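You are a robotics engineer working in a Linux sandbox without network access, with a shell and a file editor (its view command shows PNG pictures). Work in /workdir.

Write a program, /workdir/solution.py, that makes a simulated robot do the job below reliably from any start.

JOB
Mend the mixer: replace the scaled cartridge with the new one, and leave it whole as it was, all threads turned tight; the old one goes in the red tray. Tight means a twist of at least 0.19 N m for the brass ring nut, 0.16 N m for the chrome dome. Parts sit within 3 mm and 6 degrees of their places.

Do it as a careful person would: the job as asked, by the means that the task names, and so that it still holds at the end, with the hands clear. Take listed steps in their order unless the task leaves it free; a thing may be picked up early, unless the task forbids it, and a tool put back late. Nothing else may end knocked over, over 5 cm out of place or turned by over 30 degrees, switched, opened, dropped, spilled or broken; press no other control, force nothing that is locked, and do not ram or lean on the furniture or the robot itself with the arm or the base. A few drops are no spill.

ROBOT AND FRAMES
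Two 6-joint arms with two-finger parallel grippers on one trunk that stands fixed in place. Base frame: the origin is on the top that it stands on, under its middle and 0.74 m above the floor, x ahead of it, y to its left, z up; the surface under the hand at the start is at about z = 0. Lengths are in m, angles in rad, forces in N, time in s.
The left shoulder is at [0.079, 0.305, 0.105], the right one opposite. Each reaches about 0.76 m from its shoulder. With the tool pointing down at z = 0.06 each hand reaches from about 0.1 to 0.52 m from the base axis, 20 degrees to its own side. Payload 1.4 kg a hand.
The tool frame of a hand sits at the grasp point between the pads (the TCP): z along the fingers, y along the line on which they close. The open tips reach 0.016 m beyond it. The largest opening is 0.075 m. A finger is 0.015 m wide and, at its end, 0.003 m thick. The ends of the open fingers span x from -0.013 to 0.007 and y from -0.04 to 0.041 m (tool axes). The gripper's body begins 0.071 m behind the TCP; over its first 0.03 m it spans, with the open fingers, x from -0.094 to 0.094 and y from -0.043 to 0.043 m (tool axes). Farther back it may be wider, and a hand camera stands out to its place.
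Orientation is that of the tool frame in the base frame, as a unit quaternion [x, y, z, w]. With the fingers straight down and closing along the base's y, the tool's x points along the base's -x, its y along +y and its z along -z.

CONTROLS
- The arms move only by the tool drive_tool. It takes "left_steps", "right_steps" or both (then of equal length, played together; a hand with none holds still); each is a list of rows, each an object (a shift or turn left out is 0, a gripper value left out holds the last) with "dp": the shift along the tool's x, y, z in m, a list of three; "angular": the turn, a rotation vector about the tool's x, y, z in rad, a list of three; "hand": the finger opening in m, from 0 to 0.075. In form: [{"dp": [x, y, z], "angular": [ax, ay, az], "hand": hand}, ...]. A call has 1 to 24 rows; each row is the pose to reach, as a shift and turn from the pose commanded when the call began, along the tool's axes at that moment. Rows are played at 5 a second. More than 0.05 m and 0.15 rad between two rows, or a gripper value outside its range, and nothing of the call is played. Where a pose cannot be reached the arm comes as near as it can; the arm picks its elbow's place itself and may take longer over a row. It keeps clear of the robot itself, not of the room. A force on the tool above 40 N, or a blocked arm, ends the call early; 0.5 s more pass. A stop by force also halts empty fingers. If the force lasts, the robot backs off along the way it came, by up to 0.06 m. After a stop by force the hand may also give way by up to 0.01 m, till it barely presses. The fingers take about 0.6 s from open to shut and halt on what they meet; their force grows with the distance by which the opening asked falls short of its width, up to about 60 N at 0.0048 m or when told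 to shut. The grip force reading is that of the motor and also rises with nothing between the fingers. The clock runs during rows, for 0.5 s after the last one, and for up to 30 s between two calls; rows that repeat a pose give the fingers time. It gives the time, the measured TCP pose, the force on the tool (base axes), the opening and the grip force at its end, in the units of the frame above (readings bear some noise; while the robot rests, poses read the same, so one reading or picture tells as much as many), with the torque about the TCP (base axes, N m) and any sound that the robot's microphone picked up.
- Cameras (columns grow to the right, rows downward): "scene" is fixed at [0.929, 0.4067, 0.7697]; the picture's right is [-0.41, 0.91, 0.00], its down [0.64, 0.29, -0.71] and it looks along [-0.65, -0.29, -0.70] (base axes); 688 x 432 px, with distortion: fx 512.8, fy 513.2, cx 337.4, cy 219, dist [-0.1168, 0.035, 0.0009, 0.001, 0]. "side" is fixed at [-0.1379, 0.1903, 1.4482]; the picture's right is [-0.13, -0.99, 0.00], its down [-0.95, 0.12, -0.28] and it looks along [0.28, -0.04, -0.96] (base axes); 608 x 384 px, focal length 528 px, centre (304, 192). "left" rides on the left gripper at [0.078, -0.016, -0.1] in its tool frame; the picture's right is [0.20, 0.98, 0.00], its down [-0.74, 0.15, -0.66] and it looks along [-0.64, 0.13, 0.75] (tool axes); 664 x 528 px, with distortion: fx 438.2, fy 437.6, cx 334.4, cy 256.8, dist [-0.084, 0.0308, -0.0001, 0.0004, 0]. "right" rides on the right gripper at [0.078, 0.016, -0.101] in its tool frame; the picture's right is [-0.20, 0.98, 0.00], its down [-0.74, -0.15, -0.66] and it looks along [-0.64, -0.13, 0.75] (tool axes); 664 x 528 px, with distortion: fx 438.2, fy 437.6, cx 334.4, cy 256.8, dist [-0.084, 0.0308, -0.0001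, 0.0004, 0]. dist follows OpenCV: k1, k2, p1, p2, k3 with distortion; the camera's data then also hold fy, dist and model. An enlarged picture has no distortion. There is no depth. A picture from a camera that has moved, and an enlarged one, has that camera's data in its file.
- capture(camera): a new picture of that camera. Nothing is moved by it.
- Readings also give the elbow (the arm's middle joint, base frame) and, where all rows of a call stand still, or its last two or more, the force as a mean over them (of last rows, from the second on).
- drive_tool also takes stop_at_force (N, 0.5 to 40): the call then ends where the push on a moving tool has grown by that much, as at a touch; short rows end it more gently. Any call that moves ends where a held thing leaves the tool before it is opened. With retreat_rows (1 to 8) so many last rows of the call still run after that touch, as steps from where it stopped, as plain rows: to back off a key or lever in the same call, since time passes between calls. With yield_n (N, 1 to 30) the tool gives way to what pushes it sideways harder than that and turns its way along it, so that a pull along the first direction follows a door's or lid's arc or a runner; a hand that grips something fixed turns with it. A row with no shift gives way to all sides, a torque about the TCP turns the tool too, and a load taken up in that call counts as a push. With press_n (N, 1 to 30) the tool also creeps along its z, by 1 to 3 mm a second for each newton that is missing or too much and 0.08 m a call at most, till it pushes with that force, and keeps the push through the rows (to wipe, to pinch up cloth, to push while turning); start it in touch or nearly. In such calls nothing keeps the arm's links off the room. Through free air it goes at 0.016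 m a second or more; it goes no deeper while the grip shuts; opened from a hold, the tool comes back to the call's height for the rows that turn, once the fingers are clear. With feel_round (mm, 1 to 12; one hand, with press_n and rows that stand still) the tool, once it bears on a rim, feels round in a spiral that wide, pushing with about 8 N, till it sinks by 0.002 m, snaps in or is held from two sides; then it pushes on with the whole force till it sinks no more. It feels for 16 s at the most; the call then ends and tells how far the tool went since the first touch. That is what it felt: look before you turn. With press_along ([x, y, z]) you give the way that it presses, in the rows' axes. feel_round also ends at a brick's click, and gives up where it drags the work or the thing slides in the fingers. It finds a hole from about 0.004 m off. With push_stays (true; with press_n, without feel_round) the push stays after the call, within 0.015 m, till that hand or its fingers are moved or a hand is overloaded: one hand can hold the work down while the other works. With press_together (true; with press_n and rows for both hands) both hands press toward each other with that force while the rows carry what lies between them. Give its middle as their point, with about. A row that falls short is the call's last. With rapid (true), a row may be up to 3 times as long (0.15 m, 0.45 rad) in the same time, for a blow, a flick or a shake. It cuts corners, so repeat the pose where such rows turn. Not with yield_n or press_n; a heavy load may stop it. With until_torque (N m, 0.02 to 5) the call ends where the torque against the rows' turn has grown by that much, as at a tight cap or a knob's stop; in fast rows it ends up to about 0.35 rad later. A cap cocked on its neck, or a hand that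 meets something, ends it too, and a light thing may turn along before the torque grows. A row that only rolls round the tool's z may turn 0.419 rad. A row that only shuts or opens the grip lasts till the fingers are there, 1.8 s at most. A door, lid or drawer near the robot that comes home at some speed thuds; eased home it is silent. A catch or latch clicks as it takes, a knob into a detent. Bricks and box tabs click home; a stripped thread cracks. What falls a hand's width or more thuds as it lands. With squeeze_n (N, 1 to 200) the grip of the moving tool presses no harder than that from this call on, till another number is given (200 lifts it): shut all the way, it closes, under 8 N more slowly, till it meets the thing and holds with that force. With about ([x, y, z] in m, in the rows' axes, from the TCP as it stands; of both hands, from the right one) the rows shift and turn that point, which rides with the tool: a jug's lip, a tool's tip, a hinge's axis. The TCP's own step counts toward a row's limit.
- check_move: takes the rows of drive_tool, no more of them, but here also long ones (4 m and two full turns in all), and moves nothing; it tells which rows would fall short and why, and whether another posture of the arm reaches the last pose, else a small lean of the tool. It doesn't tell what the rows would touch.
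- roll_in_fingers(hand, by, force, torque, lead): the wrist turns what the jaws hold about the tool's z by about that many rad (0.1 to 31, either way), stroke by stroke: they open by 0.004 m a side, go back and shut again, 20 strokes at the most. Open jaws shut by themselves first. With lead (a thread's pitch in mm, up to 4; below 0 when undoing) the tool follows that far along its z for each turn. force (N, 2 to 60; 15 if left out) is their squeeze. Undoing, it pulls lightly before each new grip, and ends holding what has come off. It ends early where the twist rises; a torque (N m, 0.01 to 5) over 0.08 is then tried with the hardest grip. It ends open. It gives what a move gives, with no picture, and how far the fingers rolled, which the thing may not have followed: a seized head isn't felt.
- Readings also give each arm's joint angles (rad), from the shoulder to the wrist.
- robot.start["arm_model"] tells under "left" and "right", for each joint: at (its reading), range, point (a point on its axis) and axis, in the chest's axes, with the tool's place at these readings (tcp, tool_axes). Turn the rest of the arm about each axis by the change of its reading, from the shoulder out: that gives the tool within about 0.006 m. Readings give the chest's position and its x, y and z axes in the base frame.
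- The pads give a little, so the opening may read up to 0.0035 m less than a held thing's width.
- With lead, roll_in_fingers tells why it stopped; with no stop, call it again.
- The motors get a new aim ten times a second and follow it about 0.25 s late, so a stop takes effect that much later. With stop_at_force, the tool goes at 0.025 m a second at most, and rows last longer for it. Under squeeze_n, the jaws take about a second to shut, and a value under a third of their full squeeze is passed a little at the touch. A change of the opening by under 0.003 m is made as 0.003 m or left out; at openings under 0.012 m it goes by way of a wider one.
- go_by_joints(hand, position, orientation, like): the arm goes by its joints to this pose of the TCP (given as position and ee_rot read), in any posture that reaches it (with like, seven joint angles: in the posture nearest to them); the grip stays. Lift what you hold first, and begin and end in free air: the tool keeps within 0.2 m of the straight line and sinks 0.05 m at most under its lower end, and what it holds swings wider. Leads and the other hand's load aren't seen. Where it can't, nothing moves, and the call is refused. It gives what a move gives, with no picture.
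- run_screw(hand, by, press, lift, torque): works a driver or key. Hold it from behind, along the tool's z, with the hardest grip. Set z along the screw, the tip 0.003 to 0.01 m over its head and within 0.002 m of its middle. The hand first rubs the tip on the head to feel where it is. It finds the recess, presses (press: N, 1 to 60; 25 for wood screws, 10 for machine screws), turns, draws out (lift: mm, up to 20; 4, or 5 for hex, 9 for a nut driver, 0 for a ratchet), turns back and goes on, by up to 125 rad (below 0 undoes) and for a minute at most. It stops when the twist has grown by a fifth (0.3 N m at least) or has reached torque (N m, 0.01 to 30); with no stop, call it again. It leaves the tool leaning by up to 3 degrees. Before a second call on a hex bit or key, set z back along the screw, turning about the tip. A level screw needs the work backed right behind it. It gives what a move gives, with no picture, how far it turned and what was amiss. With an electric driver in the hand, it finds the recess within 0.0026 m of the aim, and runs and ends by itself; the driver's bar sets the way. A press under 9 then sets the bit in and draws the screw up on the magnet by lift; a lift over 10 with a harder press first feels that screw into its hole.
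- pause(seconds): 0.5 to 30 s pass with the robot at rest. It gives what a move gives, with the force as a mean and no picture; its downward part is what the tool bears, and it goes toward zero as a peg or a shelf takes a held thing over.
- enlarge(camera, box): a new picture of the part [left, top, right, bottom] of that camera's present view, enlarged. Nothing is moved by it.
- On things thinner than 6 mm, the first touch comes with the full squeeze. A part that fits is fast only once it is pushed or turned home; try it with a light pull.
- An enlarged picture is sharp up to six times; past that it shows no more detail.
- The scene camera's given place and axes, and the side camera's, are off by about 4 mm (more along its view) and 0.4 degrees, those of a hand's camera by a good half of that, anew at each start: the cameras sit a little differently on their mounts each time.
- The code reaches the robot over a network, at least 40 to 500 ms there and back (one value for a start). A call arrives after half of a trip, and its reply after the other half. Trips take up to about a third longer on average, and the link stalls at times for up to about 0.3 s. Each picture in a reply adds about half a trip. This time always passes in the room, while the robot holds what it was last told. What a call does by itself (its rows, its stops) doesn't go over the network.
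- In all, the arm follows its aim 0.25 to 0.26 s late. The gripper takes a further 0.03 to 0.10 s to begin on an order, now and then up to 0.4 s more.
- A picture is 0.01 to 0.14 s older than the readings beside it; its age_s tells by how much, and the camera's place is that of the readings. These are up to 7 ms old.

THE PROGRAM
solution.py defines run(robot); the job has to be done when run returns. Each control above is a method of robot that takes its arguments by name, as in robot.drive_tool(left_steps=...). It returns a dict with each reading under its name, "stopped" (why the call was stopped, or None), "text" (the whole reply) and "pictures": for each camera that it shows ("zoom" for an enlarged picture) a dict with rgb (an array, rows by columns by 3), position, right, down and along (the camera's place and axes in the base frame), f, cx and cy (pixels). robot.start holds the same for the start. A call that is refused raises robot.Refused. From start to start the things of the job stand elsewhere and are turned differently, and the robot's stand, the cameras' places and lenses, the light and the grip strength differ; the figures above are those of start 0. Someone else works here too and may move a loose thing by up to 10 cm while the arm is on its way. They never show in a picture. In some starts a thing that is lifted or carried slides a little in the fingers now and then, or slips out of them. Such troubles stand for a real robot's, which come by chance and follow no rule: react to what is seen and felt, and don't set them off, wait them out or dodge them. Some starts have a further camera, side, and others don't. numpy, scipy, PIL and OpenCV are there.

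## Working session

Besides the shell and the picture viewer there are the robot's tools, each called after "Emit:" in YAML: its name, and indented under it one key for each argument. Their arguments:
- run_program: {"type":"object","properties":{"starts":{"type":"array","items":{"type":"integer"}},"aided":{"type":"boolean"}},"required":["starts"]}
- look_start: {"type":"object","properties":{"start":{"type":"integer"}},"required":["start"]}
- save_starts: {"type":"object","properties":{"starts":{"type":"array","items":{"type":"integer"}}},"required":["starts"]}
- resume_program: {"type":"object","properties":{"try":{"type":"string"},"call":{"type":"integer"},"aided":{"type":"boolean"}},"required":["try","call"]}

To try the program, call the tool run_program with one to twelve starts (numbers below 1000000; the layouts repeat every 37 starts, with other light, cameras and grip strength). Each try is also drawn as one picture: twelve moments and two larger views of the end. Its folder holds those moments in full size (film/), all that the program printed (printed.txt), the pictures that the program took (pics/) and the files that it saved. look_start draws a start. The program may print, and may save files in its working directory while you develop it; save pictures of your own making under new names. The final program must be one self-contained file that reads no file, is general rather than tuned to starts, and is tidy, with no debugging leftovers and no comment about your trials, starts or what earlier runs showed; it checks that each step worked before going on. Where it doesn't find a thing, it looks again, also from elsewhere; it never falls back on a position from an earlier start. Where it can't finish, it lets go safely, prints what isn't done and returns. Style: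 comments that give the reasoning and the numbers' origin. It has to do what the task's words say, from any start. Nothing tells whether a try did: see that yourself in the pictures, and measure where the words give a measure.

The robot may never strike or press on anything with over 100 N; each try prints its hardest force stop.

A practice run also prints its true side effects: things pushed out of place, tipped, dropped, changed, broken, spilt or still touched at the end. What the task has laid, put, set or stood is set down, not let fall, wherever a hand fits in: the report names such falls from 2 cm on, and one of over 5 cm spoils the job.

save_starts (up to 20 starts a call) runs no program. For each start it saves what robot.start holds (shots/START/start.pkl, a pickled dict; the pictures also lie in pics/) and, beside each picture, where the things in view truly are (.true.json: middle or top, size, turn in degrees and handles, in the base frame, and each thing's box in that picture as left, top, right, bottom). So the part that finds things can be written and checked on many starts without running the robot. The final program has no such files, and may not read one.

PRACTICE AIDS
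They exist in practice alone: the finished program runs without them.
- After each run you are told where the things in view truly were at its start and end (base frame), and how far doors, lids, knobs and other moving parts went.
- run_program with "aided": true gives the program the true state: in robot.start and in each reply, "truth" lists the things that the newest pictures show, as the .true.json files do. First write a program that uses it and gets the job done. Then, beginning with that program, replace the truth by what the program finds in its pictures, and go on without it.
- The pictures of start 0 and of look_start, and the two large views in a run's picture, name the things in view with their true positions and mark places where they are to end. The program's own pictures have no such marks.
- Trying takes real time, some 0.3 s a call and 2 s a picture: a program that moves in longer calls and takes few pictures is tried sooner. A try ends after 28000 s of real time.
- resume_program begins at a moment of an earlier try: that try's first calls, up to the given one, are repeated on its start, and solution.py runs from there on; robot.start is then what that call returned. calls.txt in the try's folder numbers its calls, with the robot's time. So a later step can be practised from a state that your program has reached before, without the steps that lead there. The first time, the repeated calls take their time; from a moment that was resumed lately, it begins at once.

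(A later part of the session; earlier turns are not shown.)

```bash
cd /workdir && cat src/p4_parts.py
```

```text
# ---------------------------------------------------------------------------- the parts

# Outlines in mm as measured in the hand camera's pictures.  Each part's origin is at the bottom
# of its axis; the spout and the lever's handle point along +x, the cartridge's rib along +y.
CARTRIDGE_BODY = [lathe((16.3, 0), (17.5, 1.2), (17.5, 35.5)), lathe((12, 35.5), (12, 54.5), (10.8, 57))]
STEM = box((-4.5, 4.5), (-4.5, 4.5), (57, 73))
HANDLE = np.concatenate([np.r_[box((x,), (-10.3, 10.3), (under, top - 1.5)), box((x,), (-9.2, 9.2), (top,))]
                         for x, under, top in ((15, 14, 24.2), (93.5, 28, 31.5))])
SOLIDS = {
    'mixer': [box((-80, 80), (-60, 60), (10, 22.7)), lathe((27.4, 22.7), (27.4, 27.8)),
              lathe((23, 27.8), (23, 118)),
              np.r_[box((15,), (-14.4, 14.4), (42, 67.6)), box((114.4,), (-14.4, 14.4), (75, 86.6))]],
    'cartridge': [*CARTRIDGE_BODY, STEM],
    'nut': [lathe((18.3, 0), (19.5, 0.8), (19.5, 6)), lathe((17.6, 6), (17.6, 18))],
    'dome': [lathe((23, 0), (23, 12.5), (13.8, 16.5))],
    'lever': [lathe((21, 0), (22.4, 2), (22.5, 20), (21.2, 22.2), (16.4, 24.5), (5, 26.4)), HANDLE],
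}
RINGS = {'mixer': [lathe((20, 118))], 'cartridge': [], 'nut': [lathe((13.2, 0)), lathe((12.5, 18))],
         'dome': [lathe((20.5, 0)), lathe((13.8, 16.5))],
         'lever': [lathe((6.5, 0)), *[lathe((2, 26.5), sides=16) + [0, y, 0] for y in (-3.2, 3.2)]]}
BORES = {'nut': lathe((13.2, -1), (12.5, 19)), 'dome': lathe((20.5, -1), (20.5, 11), (13.8, 16.6))}
# Height of each part's bottom above the table when it is home in the mixer.
SEATS = {'mixer': 0.0, 'cartridge': 76.5, 'nut': 112.0, 'dome': 118.0, 'lever': 136.0}
TRAY_SIZE, TRAY_FLOOR, TRAY_RIM = (0.13, 0.10), 14 * MM, 35 * MM

ROUND_CARTRIDGE = Shape(*CARTRIDGE_BODY, lathe((5.3, 57), (5.3, 73), sides=24))
TRAY = Shape(*[box((s * 62, s * 65), (-50, 50), (10, 35)) for s in (-1, 1)],
             *[box((-65, 65), (s * 47, s * 50), (10, 35)) for s in (-1, 1)])
TRAY_HULL = Solid(TRAY.corners)


@lru_cache(maxsize=None)
def assembly(*kinds):
    """The shape of some parts as they sit together; the first of them gives the origin."""
    def placed(table):
        return [points + (SEATS[kind] - SEATS[kinds[0]]) * UP for kind in kinds for points in table[kind]]
    return Shape(*placed(SOLIDS), rings=placed(RINGS), bore=BORES.get(kinds[0]))


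class Thing:
    """A shape at a place."""

    def __init__(self, name, shape, pose=None):
        self.name, self.shape, self.pose = name, shape, pose

    def hides(self, eye, points, grown=0.0):
        local = self.pose.inv()
        return self.shape.hides(local(eye), local(points), grown)

    def distance(self, other):
        """Clearance to another thing, or 0.05 m if it is at least that."""
        relative = self.pose.inv() @ other.pose
        return min(self.shape.distance(relative(other.shape.probes)),
                   other.shape.distance(relative.inv()(self.shape.probes)))

    @property
    def heights(self):
        z = self.pose(self.shape.corners)[:, 2]
        return z.min(), z.max()


# ---------------------------------------------------------------------------- measuring parts

def expected_edges(view, shape, pose, others, spacing):
    """Points about `spacing` pixels apart on the edges that the shape would show there."""
    eye = view.camera.p
    points, vectors = shape.outline(pose.inv()(eye))
    points, vectors = pose(points), vectors @ pose.R.T
    lengths = np.linalg.norm(view.project(points + vectors / 2) - view.project(points - vectors / 2), axis=1)
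    reached = np.cumsum(lengths * view.framed(view.project(points)))
    marks = np.arange(spacing / 2, reached.max(initial=0), spacing)
    piece = np.searchsorted(reached, marks)
    vectors = vectors[piece]
    points = points[piece] + vectors * (0.5 - (reached[piece] - marks) / lengths[piece])[:, None]
    shown = view.sees(points, 5, 0.5 * MM)
    for other in others:
        shown &= ~other.hides(eye, points, -0.3 * MM)
    return points[shown], vectors[shown]


def doubled(normals):
    """Directions in the form in which `View.grain` holds them."""
    return np.c_[normals[:, 0] ** 2 - normals[:, 1] ** 2, 2 * normals[:, 0] * normals[:, 1]]


def agreement(view, field, points, tangents, shifts):
    """For each shift of the points: how many lie on edges that run their way (less those across)."""
    pixels = view.project(points + shifts[:, None])
    way = doubled(view.across(points, tangents)[1])
    return ((view.sample(field, pixels) * way).sum(2) * view.framed(pixels)).sum(1)


def scan(views, shape, poses, shifts, step, others=()):
    """Try every pose with every shift; for each pose its score and best shift, best first."""
    scores, counts = np.zeros((len(poses), len(shifts))), np.zeros(len(poses))
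    for view in views:
        per_m = view.focal[0] / np.linalg.norm(poses[0].p - view.camera.p)
        field = cv2.GaussianBlur(view.grain, (0, 0), max(0.4 * step * per_m, 0.5))
        for i, pose in enumerate(poses):
            points, tangents = expected_edges(view, shape, pose, others, 3 * MM * per_m)
            scores[i] += agreement(view, field, points, tangents, shifts)
            counts[i] += len(points)
    scores /= counts[:, None] + 10
    return sorted(((row.max(), pose.shifted(shifts[row.argmax()])) for row, pose in zip(scores, poses)),
                  key=lambda entry: -entry[0])


def sweep(views, shape, poses, middle, reach, step=3 * MM):
    """Like `scan`, for very many poses round one middle, shifted that far aside and 24 mm in height.

    Seen from afar a shift only moves the outline across the picture, so many shifts look alike.
    """
    steps = np.arange(-round(reach / step), round(reach / step) + 1) * step
    shifts, looks = grid(steps, steps, steps[np.abs(steps) < 25 * MM]), []
    for view in views:
        per_m = view.focal[0] / np.linalg.norm(middle - view.camera.p)
        moves = (view.project(middle + shifts) - view.project(middle)) / (0.7 * step * per_m)
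        moves, which = np.unique(np.round(moves), axis=0, return_inverse=True)
        field = cv2.GaussianBlur(view.grain, (0, 0), 0.4 * step * per_m)
        field[[0, -1]] = field[:, [0, -1]] = 0
        looks.append((view, per_m, field, moves * 0.7 * step * per_m, which.ravel()))
    found = []
    for pose in poses:
        scores, count = np.zeros(len(shifts)), 0
        for view, per_m, field, moves, which in looks:
            points, tangents = expected_edges(view, shape, pose, (), 4 * MM * per_m)
            pixels, normals = view.across(points, tangents)
            scores += np.einsum('snk,nk->s', view.sample(field, pixels + moves[:, None]), doubled(normals))[which]
            count += len(points)
        found.append((scores.max() / (count + 30), pose.shifted(shifts[scores.argmax()])))
    return sorted(found, key=lambda entry: -entry[0])


def level_shifts(reach, step):
    steps = np.arange(-round(reach / step), round(reach / step) + 1) * step
    return grid(steps, steps, [0.0])


def level_freedom(shift, rise, yaw):
    """The ways in which a resting thing's pose is unsure, as `refine` takes them."""
    return np.diag([shift, shift, rise, 0.003, 0.003, yaw])


def refine(views, shape, pose, freedom, others=(), reaches=(2.5 * MM, 1.5 * MM, 0.8 * MM, 0.8 * MM)):
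    """Pull a pose onto the nearest edges in the pictures (Gauss-Newton, robustly weighted).

    Each row of `freedom` is one way in which it may move: a shift and turn of one standard
    deviation.  Returns the pose, and the share of its edges that the pictures bear out.
    """
    moved = np.zeros(len(freedom))
    for reach in reaches:
        rows, misses, scales, tried = [], [], [], 0
        for view in views:
            per_m = view.focal[0] / np.linalg.norm(pose.p - view.camera.p)
            points, tangents = expected_edges(view, shape, pose, others, max(3, 0.8 * MM * per_m))
            pixels, normals = view.across(points, tangents)
            span = max(2, round(reach * per_m))
            steps, rises = view.profiles(view.tones, pixels, normals, span)
            rises = np.linalg.norm(rises, axis=2)
            offsets, heights = best_peaks(steps, rises, np.sqrt(rises) * np.exp(-(steps / span) ** 2))
            found = heights > 0.025
            slopes = view.slopes(points, normals)
            rows.append(np.c_[slopes, np.cross(points - pose.p, slopes)][found] @ freedom.T)
            misses.append(offsets[found])
            scales.append(np.full(found.sum(), max(0.6, span / 5)))
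            tried += len(points)
        rows, misses, scales = map(np.concatenate, (rows, misses, scales))
        step = np.zeros(len(freedom))
        for widen in (3, 2, 1, 1):
            weighted = rows.T * robust_weights(misses - rows @ step, widen * scales) / 4
            step = np.linalg.solve(weighted @ rows + np.eye(len(step)), weighted @ misses - moved)
        twist, moved = step @ freedom, moved + step
        pose = pose.turned(twist[3:]).shifted(twist[:3])
    return pose, np.sum(np.abs(misses - rows @ step) < 1.5 * scales) / (tried + 20)
```

```bash
cd /workdir && sed -n 350,380p src/p1_base.py; cat src/p5_bench.py
```

```text
        weight = self.kin.weight(q)
        return np.array([np.ones(6), weight, np.tanh(weight / 0.1)])

    def bend(self, q):
        return (self.errors[:18].reshape(3, 6) * self.loads(q)).sum(0)

    def pose_at(self, q):
        foot, hand, stretch = self.frames()
        pose = foot @ self.kin.forward(q + self.bend(q))[0] @ hand
        return Pose(self.kin.tool.p + stretch @ (pose.p - self.kin.tool.p), pose.R)

    def twists(self, q):
        """How the hand moves with each of the errors: (shift at the origin, turn), one a row."""
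        tool, points, axes = self.kin.forward(q + self.bend(q))
        joints = np.c_[np.cross(points, axes), axes]
        return np.r_[(self.loads(q)[:, :, None] * joints).reshape(18, 6),
                     np.c_[tool.R.T, np.zeros((3, 3))],
                     np.c_[np.cross(tool.p, tool.R.T), tool.R.T],
                     np.eye(6)[2:5],
                     np.kron(np.eye(6)[:3], (tool.p - self.kin.tool.p)[:, None])]

    @property
    def pose(self):
        """Where the tool truly is."""
        return self.pose_at(self.q)

    @property
    def goal(self):
        """Where the tool is told to be; it differs from `pose` while the hand presses."""
        return self.pose_at(self.kin.inverse(self.aim, self.q))



# ---------------------------------------------------------------------------- the bench

PAD = np.array([0.0, 0.0, 8 * MM])      # the point between the pads that is put on a part's axis
CIRCLE = np.radians(np.arange(0, 360, 15))
QUARTERS = CIRCLE[::6]
# How a part can rest other than upright: on its side, or upside down.  The small angles are
# those by which it tips till its flange and its body, or its cap and its handle, both bear.
TOPPLED = {'cartridge': [turn([0, math.pi / 2, 0])],
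           'nut': [turn([0, math.pi / 2 + 0.12, 0]), turn([0, math.pi, 0])],
           'dome': [turn([0, math.pi / 2, 0]), turn([0, math.pi, 0])],
           'lever': [turn([0, math.pi + 0.06, 0]),
                     *[turn([0, 0.13, 0]) @ turn([side * math.pi / 2, 0, 0]) for side in (-1, 1)]]}
# Heights of a part's bottom, in mm: where it can first catch on the mixer as it comes down,
# and where it comes to rest; for the nut and the dome that is on the start of the thread.
CATCHES = {'cartridge': 118.0, 'nut': 133.5, 'dome': 130.0, 'lever': 149.5}
RESTS = {'cartridge': 76.5, 'nut': 117.5, 'dome': 120.0, 'lever': 136.0}
SURE = 0.4      # a part that is there has 0.45 to 0.75 of its edges borne out, chance gives 0.35


class Part(Thing):
    """A part of the mixer: its width where it is gripped, and how low the finger tips may go."""

    def __init__(self, name, kind, width, tips, colour=None):
        super().__init__(name, ROUND_CARTRIDGE if kind == 'cartridge' else assembly(kind))
        self.kind, self.width, self.tips, self.colour = kind, width * MM, tips * MM, colour
        self.round = kind in ('dome', 'nut')
        self.centre = self.shape.corners[:, 2].max() / 2 * UP
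        self.keyed = True       # whether its turn about its own axis is known

    @property
    def upright(self):
        return self.pose.tilt < 0.6

    @property
    def middle(self):
        return self.pose(self.centre)

    def width_at(self, grip):
        """What the fingers shut on; a cartridge may be held by its body, its neck or its stem."""
        if self.kind != 'cartridge':
            return self.width
        height = grip(PAD)[2]
        return 35 * MM if height < 36 * MM else 24 * MM if height < 57 * MM else self.width

    def opening(self, grip):
        """How far the fingers open for a grip: wide, but no wider than needed round a lying part."""
        askew = abs(grip.R[2, 1])
        return min(OPEN, self.width_at(grip) + (26 * MM if self.upright else 13 * MM + 24 * MM * askew))

    def attitudes(self):
        """Rotations 15 degrees apart: all there are, but the lever only pitched, not rolled askew."""
        if self.kind == 'lever':
            ways = [turn([0, pitch, 0]) for pitch in np.radians([*range(-30, 91, 15), *range(135, 226, 15)])]
            ways += [turn([0, pitch, 0]) @ R for R in TOPPLED['lever'][1:] for pitch in (-0.26, 0, 0.26)]
            return [turn(yaw * UP) @ R for R in ways for yaw in CIRCLE]
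        return [turn(yaw * UP) @ turn([0, tilt, 0]) for tilt in CIRCLE[:13]
                for yaw in np.linspace(0, 2 * math.pi, max(1, round(24 * math.sin(tilt))), endpoint=False)]

    def rested(self, R):
        """The pose so turned in which it touches the plane z = 0, its middle over the origin."""
        return Pose([*-(R @ self.centre)[:2], -(self.shape.corners @ R[2]).min()], R)

    def resting(self, rotations):
        """Its poses at rest with these rotations, and with every yaw that makes a difference."""
        return [standing((0, 0, 0), yaw) @ self.rested(R) for R in rotations
                for yaw in (CIRCLE if self.kind == 'lever' or abs(R[2, 2]) < 0.9 else [0])]

    def trust(self, views, pose, share):
        """The share of edges borne out, raised or lowered by whether the part's colour shows."""
        if self.colour is None:
            return share
        inside = pose(0.75 * self.shape.probes + 0.25 * self.centre)
        hits = np.concatenate([view.sample(view.colours[self.colour], view.project(inside))[view.sees(inside)]
                               for view in views])
        return share + np.interp(hits.sum() / (len(hits) + 1), [0.1, 0.35], [-0.2, 0.1])


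def flank(view, place, side):
    """How far, in mm, the outline of the new cartridge standing there reaches to that side."""
    red, _, blue = view.tones.transpose(2, 0, 1)
    radii = np.arange(15.5, 22, 0.25)
    points = place + (radii[:, None, None] * heading(side) + np.arange(8, 33)[:, None] * UP) * MM
    drops = -np.gradient(view.sample(blue - red, view.project(points)).mean(1))[None]
    return best_peaks(radii, drops, (drops > 0.4 * drops.max()) * radii)[0][0]


class Bench:
    """Finds the things on the table, and keeps track of them."""

    def __init__(self, arm):
        self.arm = arm
        self.foot = arm.kin.points[0] * [1, 1, 0]
        self.mixer, self.tray = Thing('mixer', assembly('mixer')), Thing('red tray', TRAY)
        self.lever = Part('lever', 'lever', 44.5, 4.5)
        self.dome = Part('chrome dome', 'dome', 46, 3.5)
        self.nut = Part('ring nut', 'nut', 35.8, 8.5, 'brass')
        self.old = Part('scaled cartridge', 'cartridge', 9, 58.5)
        self.new = Part('new cartridge', 'cartridge', 9, 58.5, 'blue')
        self.mounted = [self.old, self.nut, self.dome, self.lever]
        self.held, self.grip = None, None       # the grip is the tool's pose in the part's frame
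        self.lost = None                        # a part whose pose is only a guess
        self.board = None

    def things(self, *but):
        """All that is known to stand about."""
        every = self.mixer, self.tray, self.lever, self.dome, self.nut, self.old, self.new
        return [thing for thing in every if thing.pose and thing is not self.held
                and all(thing.name != other.name for other in but)]

    def load(self, tool):
        """The held part, as a list of none or one thing, when the tool has this pose."""
        return [Thing('load', self.held.shape, tool @ self.grip.inv())] if self.held else []

    def lowest(self, tool):
        hand = Thing('hand', hand_shape(round(self.arm.width / MM), True), tool)
        return min(thing.heights[0] for thing in [hand, *self.load(tool)])

    def ceiling(self):
        """The height above which the hand is clear; a generous one while the mixer's top is unknown."""
        if self.mixer.pose is None or self.lost:
            return 0.22 if self.mixer.pose is None else 0.205
        return max(thing.heights[1] for thing in self.things()) + 15 * MM

    def level(self, points):
        """Height of the surface under each point."""
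        def within(thing, size):
            return (np.abs(thing.pose.inv()(points)[:, :2]) < np.array(size) / 2).all(1)
        return np.select([within(self.mixer, PLATE_SIZE), within(self.tray, TRAY_SIZE), self.board.covers(points)],
                         [PLATE_TOP, TRAY_FLOOR, BOARD_TOP], 0.0)

    def seat(self, part):
        return self.mixer.pose.raised(SEATS[part.kind] * MM)

    # ------------------------------------------------------------------------ looking about

    def outlooks(self, middle, reach, points, seed):
        """Postures aloft from which to look toward a place, and which of the points each shows.

        The hand stays within 0.3 m of its foot, for tall things may stand behind the board.
        """
        arm, floor = self.arm, self.ceiling() + 10 * MM
        spread = math.atan2(reach, gap(middle, self.foot))
        choice = sum((postures(arm, arm.bearing(middle) + a * spread, 900, seed) for a in (-1, 0, 1)), [])
        return foresee(arm, choice, points, lambda tool: 0.14 < gap(tool.p, self.foot) < 0.3
                       and floor < self.lowest(tool) < floor + 0.03 + reach / 2)

    def look_over(self, middle, reach, count, seed=0):
        """Pictures that between them cover a patch of the table.  The hand must be aloft."""
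        cells = middle * [1, 1, 0] + level_shifts(reach, reach / 7)
        cells = cells[[gap(c, middle) < reach and gap(c, self.foot) > 0.07 and c[0] > self.foot[0] for c in cells]]
        chosen = covering(*self.outlooks(middle, reach, cells, seed), count)
        return [self.look_from(q) for q in tour(self.arm.q, chosen)]

    def look_round(self, point, radius, seed=0):
        """Enlarged pictures of a place, from three sides as unlike as may be.  The hand must be aloft."""
        marks = point + 0.6 * radius * np.array([heading(yaw) for yaw in CIRCLE[::3]])
        choice, shown = self.outlooks(point, 0.1, marks, seed)
        eyes = np.array([(self.arm.pose_at(q) @ self.arm.mount).p for q in choice]).reshape(-1, 3)
        if not self.is_on_top(point):
            stack = Thing('stack', self.stack(), self.mixer.pose)
            shown &= ~np.array([stack.hides(eye, marks) for eye in eyes], bool).reshape(shown.shape)
        good = shown.sum(1) >= max(shown.sum(1).max(initial=0) - 1, 1)
        chosen = spread_out(choice[good], unit(eyes[good] - point), 3)
        return [self.look_from(q, point, radius) for q in tour(self.arm.q, chosen)]

    def look_from(self, q, at=None, radius=0.0):
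        self.arm.swing(q)
        return self.arm.look(at, radius)

    def is_on_top(self, point):
        return gap(point, self.mixer.pose.p) < 0.06 and point[2] > 0.07

    def survey(self):
        """Calibrate the camera and the arm, and find the board, the mixer and the tray."""
        arm, views = self.arm, []
        middle = self.foot + 0.24 * heading(0)
        for seed in range(3):
            views += self.look_over(middle, 0.3 + 0.05 * seed, 4, seed)
            fit_mount(arm, views)
            pose, score = (plan := Plan(views, middle, 0.6, BOARD_TOP)).rectangle(
                1.1 * plan.share('green') - 0.1, BOARD_SIZE)
            if score > 0.45:
                break
        else:
            raise GiveUp('the green board is not to be seen')
        self.board = Landmark(BOARD_SIZE, BOARD_TOP, True, pose)
        calibrate(arm, views, [self.board], (150, 150, 80, 40, 20, 8))
        plate = self.find_plate(views)
        marks = plate(np.r_[box((-0.08, 0.08), (-0.06, 0.06), (PLATE_TOP,)), [0.163 * UP]])
        choice, shown = foresee(arm, postures(arm, arm.bearing(plate.p), 7000, 0), marks, lambda tool: (
            0.215 < tool.p[2] < 0.3 and 0.14 < gap(tool.p, self.foot) < gap(plate.p, self.foot) + 0.03), 12)
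        # The postures should differ in every joint; the roll counts less, for it varies most.
        choice = choice[shown.sum(1) >= 4]
        views += [self.look_from(q) for q in tour(arm.q, spread_out(choice, choice * [1, 1, 1, 2, 1, 0.4], 12))]
        calibrate(arm, views, [self.board], (100, 50, 20, 8))
        self.find_mixer(views)
        plate = Landmark(PLATE_SIZE, PLATE_TOP, False, standing(self.mixer.pose.p * [1, 1, 0], self.mixer.pose.yaw))
        # What stands on the plate hides some of its edges, and the plate some of the board's.
        bulk = Shape(*SOLIDS['mixer'][1:], box((-78, 78), (-58, 58), (10, 16)))
        others = [Thing('bulk', bulk, plate.pose), *self.mounted]
        if calibrate(arm, views, [self.board, plate], (14, 8, 4, 3, 2.5), others) < 0.5:
            raise GiveUp('the arm cannot be calibrated: the pictures do not agree')
        self.move_mixer(plate.pose)
        self.find_tray(views)
        self.new.keyed = False
        for _, pose in self.search(self.new, views, middle, 0.35)[:1]:
            self.new.pose = pose

    def find_plate(self, views):
        """The mixer's base plate shows as a gap in the board's green."""
        plan = Plan(views, self.board.pose.p, 0.35, BOARD_TOP)
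        bare = np.clip(1 - 3 * plan.share('green') - 3 * plan.share('red'), -1, 1)
        pose, score = plan.rectangle(bare * self.board.covers(plan.cells, -5 * MM), PLATE_SIZE)
        if score < 0.3:
            raise GiveUp('the mixer is not to be seen on the board')
        return pose

    def stack(self):
        """The mixer with all that is on it, as one shape."""
        return assembly('mixer', *[part.kind for part in self.mounted])

    def find_mixer(self, views):
        """The plate gives the mixer's place, and the spout which way it faces."""
        plate = self.find_plate(views)
        poses = [plate.turned(yaw * UP) for yaw in np.radians([-3, 0, 3, 177, 180, 183])]
        pose = scan(views[-6:], self.stack(), poses, level_shifts(18 * MM, 3 * MM), 3 * MM)[0][1]
        self.move_mixer(refine(views[-6:], self.stack(), pose, level_freedom(5 * MM, 1 * MM, 0.05))[0])

    def move_mixer(self, pose):
        """Take the mixer to stand upright, with its rim where this pose has it."""
        rim = SEATS['dome'] * MM * UP
        self.mixer.pose = standing(pose(rim) - rim, pose.yaw)
        for part in self.mounted:
            part.pose = self.seat(part)

    def find_tray(self, views):
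        for seed in range(3):
            plan = Plan(views, self.board.pose.p, 0.5, TRAY_RIM)
            self.tray.pose, score = plan.rectangle(2 * plan.share('red') - 1, TRAY_SIZE)
            if score > 0.75:
                return
            seen = score > 0.2
            views = self.look_over(self.tray.pose.p if seen else self.board.pose.p, 0.12 if seen else 0.4, 4, seed)
        raise GiveUp('the red tray is not to be seen')

    def room_for(self, part, pose):
        """How far a part in this pose would be from all other things."""
        return min(Thing(part.name, part.shape, pose).distance(thing) for thing in self.things(part))

    def sift(self, part, found):
        """Refine the best of some (score, pose, views); returns (trust, pose), the best first."""
        others, fits, kept = self.things(part), [], []
        for _, pose, views in sorted(found, key=lambda entry: -entry[0])[:6]:
            if self.rests(part, pose):
                fit, share = refine(views, part.shape, pose, level_freedom(4 * MM, 1 * MM, 0.15), others)
                fits.append((part.trust(views, fit, share), fit))
            if np.ptp(self.level(pose(part.shape.corners))) > 0 or self.room_for(part, pose) < 5 * MM:
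                # It may lean on something.  With more freedom chance does better, so this counts less.
                fit, share = refine(views, part.shape, pose, np.diag([4 * MM] * 3 + [0.15] * 3), others,
                                    np.array([4, 3, 2, 1.5, 0.8, 0.8]) * MM)
                fits.append((part.trust(views, fit, share - 0.07), fit))
        for trust, pose in sorted(fits, key=lambda entry: -entry[0]):
            if trust > SURE - 0.05 and all(gap(pose(part.centre), other(part.centre)) > 0.03 for _, other in kept):
                kept.append((trust, pose))
        return kept

    def search(self, part, views, middle, reach):
        """Where in the pictures a part seems to rest, somewhere about there."""
        plan = Plan(views, middle, reach, 20 * MM)
        likely = plan.share(part.colour) > 0.5 if part.colour else plan.share('green') < 0.55
        cells = plan.cells[likely & plan.seen.any(0)]
        cells = np.concatenate([cells + [x, y, 0] for x in (0, 2 * MM) for y in (0, 2 * MM)])
        cells[:, 2] = self.level(cells)
        tiles, others, found = np.round(cells[:, :2] / 0.06), self.things(part), []
        ways = part.resting([np.eye(3), *TOPPLED[part.kind]])
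        for tile in np.unique(tiles, axis=0):
            inside = cells[(tiles == tile).all(1)]
            centre = inside.mean(0)
            near = sorted((view for view in views if self.shown(view, centre[None] + 20 * MM * UP, part)[0]),
                          key=lambda view: np.linalg.norm(view.camera.p - centre))[:3]
            if near:
                poses = [pose.shifted(centre) for pose in ways]
                found += [(*entry, near) for entry in scan(near, part.shape, poses, inside - centre, 2 * MM, others)[:3]]
        return self.sift(part, [entry for entry in found if self.room_for(part, entry[1]) > -4 * MM])

    def search_top(self, part, views):
        """Where in the pictures a part seems to have caught on top of the mixer."""
        tilts = [np.zeros(3)] + [tilt * heading(yaw) for tilt in (0.2, 0.4) for yaw in CIRCLE[::3]]
        yaws = np.arange(-0.6, 0.61, 0.15) if part is self.lever else [0]
        poses = [self.mixer.pose.raised(height * MM).turned(yaw * UP) for yaw in yaws
                 for height in np.arange(RESTS[part.kind] + 2, CATCHES[part.kind] + 7, 7)]
        poses = [pose.turned(tilt, pose(part.centre)) for pose in poses for tilt in tilts]
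        steps = np.arange(-4, 5) * 2 * MM
        found = scan(views, part.shape, poses, grid(steps, steps, steps[3:6]), 2 * MM, self.things(part))
        return self.sift(part, [(*entry, views) for entry in found])

    # ------------------------------------------------------------------------ looking closely

    def rests(self, part, pose):
        """Whether a part in this pose lies on the surface in one of the ways in which it can rest."""
        lowest = pose(part.shape.corners)[:, 2].min() - self.level(pose(part.centre)[None])[0]
        ups = [R[2] for R in (np.eye(3), *TOPPLED[part.kind])]
        if part.kind == 'lever':
            return abs(lowest) < 6 * MM and any(up @ pose.R[2] > math.cos(0.1) for up in ups)
        return abs(lowest) < 6 * MM and any(abs(math.acos(up[2]) - pose.tilt) < 0.1 for up in ups)

    def measure(self, part, view):
        """Update a loose part's pose from a close picture; False if it is not there."""
        others, pose = self.things(part), part.pose
        freedom = level_freedom(3 * MM, 0.7 * MM, 0.06)
        if self.rests(part, pose):
            pose = pose.raised(self.level(part.middle[None])[0] - part.heights[0])
        else:
            freedom[3:5, 3:5] = 0.05 * np.eye(2)
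        turns = [-0.12, -0.06, 0, 0.06, 0.12]
        if abs(pose.R[2, 2]) > 0.9 and part is not self.lever:
            turns, freedom[5] = [0], 0.0
        poses = [pose.turned(yaw * UP, part.middle) for yaw in turns]
        pose = scan([view], part.shape, poses, level_shifts(9 * MM, 1.5 * MM), 1.5 * MM, others)[0][1]
        pose, share = refine([view], part.shape, pose, freedom, others)
        if part.trust([view], pose, share) > SURE:
            part.pose = pose
        return part.pose is pose

    def measure_mixer(self, view):
        """Update the mixer's pose, as seen from near where the hand is to work; False if it is gone."""
        others = self.load(view.tool) + self.things(self.mixer, *self.mounted)
        pose = standing(self.mixer.pose.p * [1, 1, 0], self.mixer.pose.yaw)
        pose = scan([view], self.stack(), [pose], level_shifts(6 * MM, 1.5 * MM), 1.5 * MM, others)[0][1]
        pose, share = refine([view], self.stack(), pose, level_freedom(3 * MM, 1 * MM, 0.01), others)
        if share > 0.3:
            self.move_mixer(pose)
        return share > 0.3

    def measure_held(self, view):
        """Update the grip.  Between flat pads a part can only slide in their plane, or spin."""
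        shape, guess = self.held.shape, view.tool @ self.grip.inv()
        (x, y, z), pad, still = view.tool.R.T, view.tool(PAD), np.zeros(3)
        freedom = np.array([2 * MM * np.r_[x, still], 0.4 * MM * np.r_[y, still], 1.5 * MM * np.r_[z, still],
                            0.015 * np.r_[np.cross(y, guess.p - pad), y],
                            0.03 * (self.held is self.lever) * np.r_[still, guess.R[:, 2]]])
        pose, share = refine([view], shape, guess, freedom)
        poses = [guess.turned(pitch * y, pad) for pitch in np.arange(-0.48, 0.5, 0.06)]
        shifts = level_shifts(12 * MM, 1.5 * MM) @ np.array([x, z, y])
        slid, slid_share = refine([view], shape, scan([view], shape, poses, shifts, 1.5 * MM)[0][1], 2 * freedom)
        self.grip = (slid if slid_share > share + 0.06 else pose).inv() @ view.tool
        return max(share, slid_share) > 0.3

    def measure_stem(self, part, view):
        """Find an upright cartridge's turn, up to a quarter, from its square stem."""
        poses = [standing(part.pose.p, part.pose.yaw + yaw) for yaw in np.radians(np.arange(-44, 46, 2))]
        shifts = level_shifts(2 * MM, 0.5 * MM)
        stem = scan([view], Shape(STEM), poses, shifts, 0.5 * MM, self.things(part))[0][1]
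        part.pose = standing(part.pose.p, stem.yaw)

    def shown(self, view, points, *but):
        """Which points the picture shows, past the hand, its load and the things about."""
        shown = view.sees(points, 3, 4 * MM)
        for thing in self.load(view.tool) + self.things(*but):
            shown &= ~thing.hides(view.camera.p, points, 5 * MM)
        return shown

    def is_clear(self, view, spot):
        """Whether the picture shows nothing but the board round a spot, as far as it shows it."""
        cells = spot + level_shifts(25 * MM, 5 * MM)
        cells = cells[self.shown(view, cells)]
        return view.sample(view.colours['green'], view.project(cells)).sum() >= 0.9 * len(cells)

    def tray_stayed(self, view):
        """Whether the picture shows red where the tray should be, and none just round it."""
        local = level_shifts(0.12, 4 * MM) + BOARD_TOP * UP
        cells, eye = self.tray.pose(local), self.tray.pose.inv()(view.camera.p)
        inner, edge, outer = (TRAY_HULL.hides(eye, local, grown * MM) for grown in (-6, 6, 25))
        shown, red = self.shown(view, cells, self.tray), view.sample(view.colours['red'], view.project(cells)) > 0
        return all(right[shown & zone].sum() > 0.92 * (shown & zone).sum()
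                   for right, zone in ((red, inner), (~red, outer & ~edge)))
```

```bash
cd /workdir && sed -n 1,400p src/p6_job.py
```

```text
# ---------------------------------------------------------------------------- the job

HOVER = 0.05            # how far above a grip the hand stops to look
LEAD = 1.5 * MM         # pitch of both threads
STROKE = 1.6            # a stroke turns the hand this far to each side of the arm's bearing
WAIST = {'cartridge': 16.0, 'nut': 5.0, 'dome': 4.0, 'lever': 9.0}   # mm up a toppled part's axis
TURNS = {'nut': 3.0, 'dome': 1.5}
TIGHT = {'nut': 0.19, 'dome': 0.16}


def hold(point, yaw, lean):
    """The tool pose that has the pads on a point."""
    tool = pointing_down(point, yaw, lean)
    return tool.shifted(-tool.R @ PAD)


def tips_below(lean):
    """How far the finger tips reach below the pads' middle."""
    return (TIP - PAD[2]) * math.cos(lean) + 6.5 * MM * abs(math.sin(lean))


def upright_hold(part, yaw, lean, higher=0.0):
    """The hold on an upright part that takes the finger tips as low as they may go."""
    return part.pose @ hold((part.tips + higher + tips_below(lean)) * UP, yaw - part.pose.yaw, lean)


def best_of(options, merit):
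    """The best option, by a merit of up to 1; the longer the search, the less will do."""
    best = 0.0, None
    for tried, option in enumerate(options):
        best = max(best, (merit(option), option), key=lambda entry: entry[0])
        if best[0] >= max(0.95 - tried / 200, 0.01):
            break
    return best[1]


class Job(Bench):
    """Takes the mixer apart and puts it together again."""

    def __init__(self, arm):
        super().__init__(arm)
        self.done = []

    # ------------------------------------------------------------------------ getting about

    def aloft(self, tool):
        """A pose above this one, not too near the arm's foot, from which the hand can swing."""
        outward = max(0.0, 0.18 - gap(tool.p, self.foot))
        tool = tool.shifted(outward * heading(self.arm.bearing(tool.p)))
        for _ in range(3):
            tool = self.arm.leaned(tool.raised(max(0.0, self.ceiling() - self.lowest(tool))))
        return tool

    def rise(self):
        arm = self.arm
        if gap(arm.pose.p, self.foot) < 0.18 and self.lowest(arm.pose) < HOVER / 2:
            arm.move(arm.pose.raised(HOVER))
        if self.lowest(arm.pose) < self.ceiling() - 5 * MM:
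            arm.move(self.aloft(arm.pose))

    def travel(self, tool):
        """Up, across and down again to a pose in free air."""
        self.rise()
        q = self.arm.joints_for(self.aloft(tool))
        if q is None:
            raise Mishap('a place is out of reach')
        self.arm.swing(q)
        self.arm.move(tool)

    def leeway(self, tool, opening, obstacles):
        """How well a pose suits the arm: 1 with room to spare all round, 0 or less if not at all."""
        q = self.arm.joints_for(tool)
        if q is None or self.arm.kin.room(q).min() < self.arm.SPARE - 0.01:
            return -1.0
        hand = Thing('hand', hand_shape(round(opening / MM), True), tool)
        points = tool(hand.shape.probes)
        # The finger tips may come close to the surface; the rest of the hand should not.
        heights = points[:, 2] - self.level(points) + 10 * MM * (hand.shape.probes[:, 2] > -45 * MM)
        clearance = min(heights.min(), self.arm.clearance(q, tool, hand.shape) - 6 * MM,
                        *[hand.distance(thing) for thing in obstacles])
        # Nothing is known of what stands behind the board, so the hand rather keeps out of there.
        across = self.board.pose.R[:, 1] * np.sign((self.board.pose.p - self.foot) @ self.board.pose.R[:, 1])
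        beyond = ((points - self.board.pose.p) @ across).max() - BOARD_SIZE[1] / 2
        return min(1.0, clearance / (12 * MM), np.delete(self.arm.kin.room(q), self.arm.PITCH).min() / 0.25,
                   np.interp(beyond, [0.02, 0.1], [1, 0.1]))

    def way_up(self, tool):
        """Poses along the way from a hold up to where the hand can swing."""
        hover = self.arm.leaned(tool.raised(HOVER))
        aloft = self.aloft(hover)
        return [tool, tool.toward(hover, 0.5), *[self.arm.leaned(hover.toward(aloft, k / 3)) for k in range(4)]]

    def access(self, tool, part, opening=None):
        """The least leeway on the way down to a hold on a part."""
        obstacles = self.things(part, *[self.mixer, *self.mounted] * (part in self.mounted))
        opening = opening or part.opening(self.grip if part is self.held else part.pose.inv() @ tool)
        leeway = self.leeway(tool, opening, obstacles)
        if leeway <= 0:
            return leeway
        return min(leeway, *[self.leeway(pose, opening, obstacles) for pose in self.way_up(tool)[1:]])

    def is_allowed(self, tool):
        """Near the foot, the controller has the last word on whether the hand may go down."""
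        return gap(tool.p, self.foot) > 0.22 or self.arm.allows(*self.way_up(tool)[::-1])

    # ------------------------------------------------------------------------ choosing grips

    def holds(self, part):
        """The ways to grip a part where it is, the better ones first."""
        bearing = self.arm.bearing(part.pose.p)
        sides = {'lever': [0, math.pi], 'cartridge': QUARTERS}.get(part.kind, CIRCLE)
        yaws = sorted(part.pose.yaw + np.array(sides), key=lambda yaw: abs(wrap(yaw - bearing)))
        if part.upright:
            return [upright_hold(part, yaw, lean, higher) for higher in (0, 4 * MM)
                    for lean in (0.35, 0.5, 0.2, 0, -0.2) for yaw in yaws]
        axis = part.pose.R[:, 2]
        waist = part.pose(WAIST[part.kind] * MM * UP)
        if axis[2] < -0.8:
            return [hold(waist, yaw, lean) for lean in (0.85, 0.35, 0, -0.3) for yaw in yaws]
        # In a tight spot the hand may come askew and tilted; the pads then square the part up.
        return [hold(waist, math.atan2(-axis[1], -axis[0]) + end + askew, lean).turned(tilt * axis, waist)
                for askew in (0, 0.25, -0.25, 0.42, -0.42) for tilt in (0, 0.28, -0.28)
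                for lean in (0, 0.38, -0.3) for end in (0, math.pi)]

    def home(self, part, grip):
        """Where a part so gripped would sit in the mixer; a round one is turned to suit the arm."""
        seat = self.seat(part)
        if part.round:
            yaw = (seat @ grip @ pointing_down((0, 0, 0), 0).inv()).yaw
            seat = seat.turned((self.arm.bearing(seat.p) - yaw) * UP)
        return seat

    def entry(self, part, grip):
        """The tool pose that holds a part upright, just above all that is on the mixer."""
        seat = self.home(part, grip)
        top = max(thing.heights[1] for thing in [self.mixer, *self.mounted] if thing is not part)
        return seat.raised(top + 6 * MM - seat.p[2]) @ grip

    def suits_mixer(self, part, grip):
        """Whether a part can be fitted, or taken off, with this grip."""
        home = self.home(part, grip) @ grip
        hand = Thing('hand', hand_shape(round(part.width / MM)), home)
        return (grip.R[2, 2] < -0.8 and part.width_at(grip) == part.width
                and min(self.arm.room(self.entry(part, grip)), self.arm.room(home)) > self.arm.SPARE
                and all(hand.distance(thing) > 0 for thing in [self.mixer, *self.mounted] if thing is not part))

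    def useful_holds(self, part):
        """The holds that get a part into the mixer, or turn it a quarter of the way to upright."""
        axis = part.pose.R[:, 2]
        if part.upright:
            return (tool for tool in self.holds(part) if self.suits_mixer(part, part.pose.inv() @ tool))
        if axis[2] < -0.8:
            return (tool for tool in self.holds(part) if tool.R[2, 2] > -0.7)
        # Slanting by 45 degrees from its top end, a grip suits both ways of resting.
        point, lean = (50 * MM, 0.8) if part.kind == 'cartridge' else (14 * MM, 0.87)
        return iter([hold(part.pose(point * UP), math.atan2(-axis[1], -axis[0]), lean)])

    def best_hold(self, part):
        def merit(tool):
            access = self.access(tool, part)
            return access if access > 0 and self.is_allowed(tool) else 0.0
        return best_of(self.useful_holds(part), merit) or best_of(self.holds(part), merit)

    def attitude(self):
        """How the held part is best set down: as near upright as the hand can follow it.

        From 0.16 rad off it settles by itself.  The fingers go on closing level.
        """
        grip, hand = self.grip, hand_shape(round(self.arm.width / MM), True)
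        bulk = hand.corners[hand.corners[:, 2] < -45 * MM]
        for tilt in (0, 0.08, 0.16, math.pi / 2, math.pi / 2 + 0.1, math.pi):
            pose = min((self.held.rested(turn(way * tilt * grip.R[:, 1])) for way in (1, -1)),
                       key=lambda pose: (pose @ grip).R[2, 2])
            if (pose @ grip)(bulk)[:, 2].min() > 7 * MM:
                break
        return pose

    def turns_at(self, spot):
        """Poses for the held part at a spot, those first that are easiest on the wrist."""
        attitude = self.attitude()
        poses = [standing(spot, yaw) @ attitude for yaw in CIRCLE]
        return sorted(poses, key=lambda pose: -self.arm.room(pose @ self.grip))

    def spots(self, avoid):
        """Free places on the board; first those with most room, near the mixer and at an easy reach."""
        reach = np.array(BOARD_SIZE) / 2 - 40 * MM
        cells = self.board.pose(grid(np.linspace(-1, 1, 19) * reach[0], np.linspace(-1, 1, 7) * reach[1], [BOARD_TOP]))
        taken = np.concatenate([thing.pose(thing.shape.probes) for thing in self.things()] + [np.reshape(avoid, (-1, 3))])
        room = np.linalg.norm((cells[:, None] - taken)[..., :2], axis=2).min(1)
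        cost = [0.5 * gap(cell, self.mixer.pose.p) + abs(gap(cell, self.foot) - 0.27) for cell in cells]
        order = np.argsort(cost - 3 * np.minimum(room, 0.08))
        return cells[order][room[order] > 45 * MM]

    def parking(self, avoid):
        """A free pose on the board for the held part, from which it can be taken on with ease."""
        part = self.held

        def merit(pose):
            there = copy.copy(part)
            there.pose = pose
            room = self.room_for(part, pose) / (45 * MM)
            if room < 0.4 or (now := self.access(pose @ self.grip, part)) <= 0:
                return 0.0
            later = next(self.useful_holds(there), None)
            return min(room, now, max(0.05, self.access(later, there) if later else 0))
        pose = best_of((pose for spot in self.spots(avoid) for pose in self.turns_at(spot)[:12]), merit)
        if pose is None:
            raise GiveUp(f'there is no free place for the {part.name}')
        return pose

    # ------------------------------------------------------------------------ picking and placing

    def close_on(self, part, width, squeeze=200):
        """Shut the fingers; the pads give a little, so the opening may read a little low."""
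        if not -4 * MM < self.arm.fingers(0, squeeze) - width < 4 * MM:
            raise Mishap(f'the fingers missed the {part.name}')
        self.held_width = self.arm.width

    def take(self, part, grip):
        """Note a part as held.  The pads have centred it, and turned its axis into their plane."""
        pose, pad = grip.inv(), grip.inv()(grip(PAD) * UP)
        axis = pose.R[:, 2]
        pose = pose.turned(math.asin(axis[1]) * unit(np.cross([0, 1, 0], axis)), pad).shifted([0, -pad[1], 0])
        self.held, self.grip, self.lost = part, pose.inv(), None
        if part in self.mounted:
            self.mounted.remove(part)

    def mount(self, part):
        """Note a part as being on the mixer."""
        self.mounted.append(part)
        part.pose, self.lost = self.seat(part), None

    def holding(self):
        return self.held is not None and self.arm.width > self.held_width - 5 * MM

    def let_go(self):
        part, arm = self.held, self.arm
        part.pose = arm.pose @ self.grip.inv()
        arm.ease()
        self.held = None
        arm.fingers(part.opening(self.grip))

    def still_holding(self):
        if not self.holding():
            raise Mishap(f'the {self.held.name} slipped out of the fingers')

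    def look_at_held(self):
        self.still_holding()
        view = self.arm.look()
        if not self.measure_held(view):
            raise Mishap(f'the {self.held.name} is not in the fingers as it should be')
        return view

    def pick(self, part, tool):
        """Grip a loose part and lift it; False if it is not where it was taken to be."""
        arm, grip = self.arm, part.pose.inv() @ tool
        self.rise()
        arm.fingers(part.opening(grip))
        self.travel(tool.raised(HOVER))
        if not self.measure(part, arm.look()):
            return False
        tool = part.pose @ grip
        arm.move(tool.raised(25 * MM))
        arm.settle(tool, 1 * MM)
        try:
            self.close_on(part, part.width_at(grip))
        except Mishap:
            arm.fingers(part.opening(grip))
            return False
        grip = part.pose.inv() @ arm.pose
        if part.round and self.is_on_top(part.pose.p) and not self.comes_free():
            self.mount(part)
            raise Mishap(f'the {part.name} is caught on its thread')
        self.take(part, grip)
        arm.move(arm.pose.raised(HOVER), step=0.015)
        return True

    def set_down(self, pose, free=8 * MM):
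        """Lower the held part from its hover till it bears on the surface, and let go."""
        part = self.held
        self.arm.move((pose @ self.grip).raised(free), step=0.015)
        self.arm.press((pose @ self.grip).raised(-2 * MM), 3 * MM)
        self.still_holding()
        self.let_go()
        part.pose = standing(pose(part.centre) * [1, 1, 0] + (pose(part.shape.corners)[:, 2].min()) * UP,
                             pose.yaw) if pose.tilt < 0.2 else pose
        self.arm.move(self.arm.pose.raised(HOVER), step=0.015)

    def park(self):
        """Set the held part down on a free place on the board."""
        part, taken = self.held, []
        for _ in range(5):
            pose = self.parking(taken)
            spot = pose(part.centre) * [1, 1, 0] + BOARD_TOP * UP
            if self.is_allowed(pose @ self.grip):
                self.travel((pose @ self.grip).raised(HOVER))
                self.still_holding()
                view = self.arm.look()
                known = self.measure_held(view)
                if self.is_clear(view, spot) or not known:
                    # Where it sits oddly in the fingers, the surface is felt for all the way.
                    return self.set_down(pose, 8 * MM if known else HOVER)
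            taken.append(spot)
        raise GiveUp('the board is too crowded')

    def inspect(self, part, yaws, side=None):
        """An enlarged picture of an upright cartridge, with the hand turned to one of these yaws.

        If a side is given, the camera looks past it, along the tangent.  None if there is no room.
        """
        arm = self.arm
        for yaw in sorted(yaws, key=lambda yaw: abs(wrap(yaw - arm.bearing(part.pose.p)))):
            tool = arm.leaned(pointing_down(part.pose.p + 0.02 * heading(yaw) + 0.115 * UP, yaw))
            if side is not None:
                beside = ((tool @ arm.mount).p - part.pose.p) @ heading(side)
                tool = tool.shifted((17.5 * MM - beside) * heading(side))
            if self.access(tool, part, OPEN) > 0:
                self.travel(tool)
                return arm.look(part.pose(45 * MM * UP), 40 * MM)
        return None

    def read_key(self, part):
        """Find how a standing cartridge is turned; False if it is no longer where it was.

        The rib is square to the stem, and seen side-on it widens the outline from 17.5 to 19.5 mm.
        """
        self.rise()
        self.arm.fingers(OPEN)
        view = self.inspect(part, CIRCLE)
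        if view is None:
            return True
        if not self.measure(part, view):
            return False
        self.measure_stem(part, view)
        sides, unseen = part.pose.yaw + QUARTERS, []
        for side in sorted(sides, key=lambda side: -abs(math.sin(side - self.arm.bearing(part.pose.p)))):
            view = self.inspect(part, [side - math.pi / 2, side + math.pi / 2], side)
            if view is None:
                unseen.append(side)
                continue
            if not self.measure(part, view):
                return False
            self.measure_stem(part, view)
            if flank(view, part.pose.p, side) > 18.5:
                unseen = [side]
                break
        if len(unseen) == 1:
            # The rib is a quarter turn from the cartridge's +x.
            quarters = round(wrap(unseen[0] - part.pose.yaw) / (math.pi / 2)) - 1
            part.pose, part.keyed = part.pose.turned(quarters * math.pi / 2 * UP), True
        return True

    def sightings(self, part):
        """Poses at which a part may be: where it was, then by searches farther and farther afield."""
        arm = self.arm
        if part.pose and part is not self.lost:
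            yield part.pose
        self.lost, near = part, part.middle if part.pose else self.board.pose.p
        rounds = [(near, 0.13), (near, 0.2), (self.board.pose.p, 0.38)] * 2
        for seed, (middle, reach) in enumerate(rounds):
            self.rise()
            arm.fingers(OPEN)
            found = self.search(part, self.look_over(middle, reach, round(2 + 10 * reach), seed), middle, reach)
            if self.is_on_top(near):
                found += self.search_top(part, self.look_round(self.mixer.pose.p + 0.135 * UP))
            if part is self.new:
                part.keyed = False
            for _, pose in sorted(found, key=lambda entry: -entry[0])[:2]:
                yield pose

    def pick_up(self, part):
        """Get a loose part into the hand from wherever it is, with the most useful grip there is."""
        for part.pose in self.sightings(part):
            if part.keyed or not (part.upright and self.rests(part, part.pose)) or self.read_key(part):
                tool = self.best_hold(part)
                if tool and self.pick(part, tool):
                    return
        raise GiveUp(f'the {part.name} is nowhere to be found where the hand can get at it')

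    def fetch(self, part):
        """Get a part into the hand with a grip that suits the mixer, setting it down between grips."""
        for _ in range(6):
            if not self.held:
                self.pick_up(part)
            if part.keyed and self.suits_mixer(part, self.grip):
                return
            self.park()
        raise GiveUp(f'the {part.name} cannot be got into the hand the right way')

    # ------------------------------------------------------------------------ threads

    def round_axis(self, part, bottom, yaw):
        """The upright hold on a threaded part whose bottom is at this height on the mixer."""
        height = bottom + part.tips + TIP
        return pointing_down(self.mixer.pose.p + height * UP, self.arm.bearing(self.mixer.pose.p) + yaw)

    def stroke(self, part, bottom, start, end, **options):
        """Turn the hand about the mixer's axis, following the thread; returns the yaw reached."""
```

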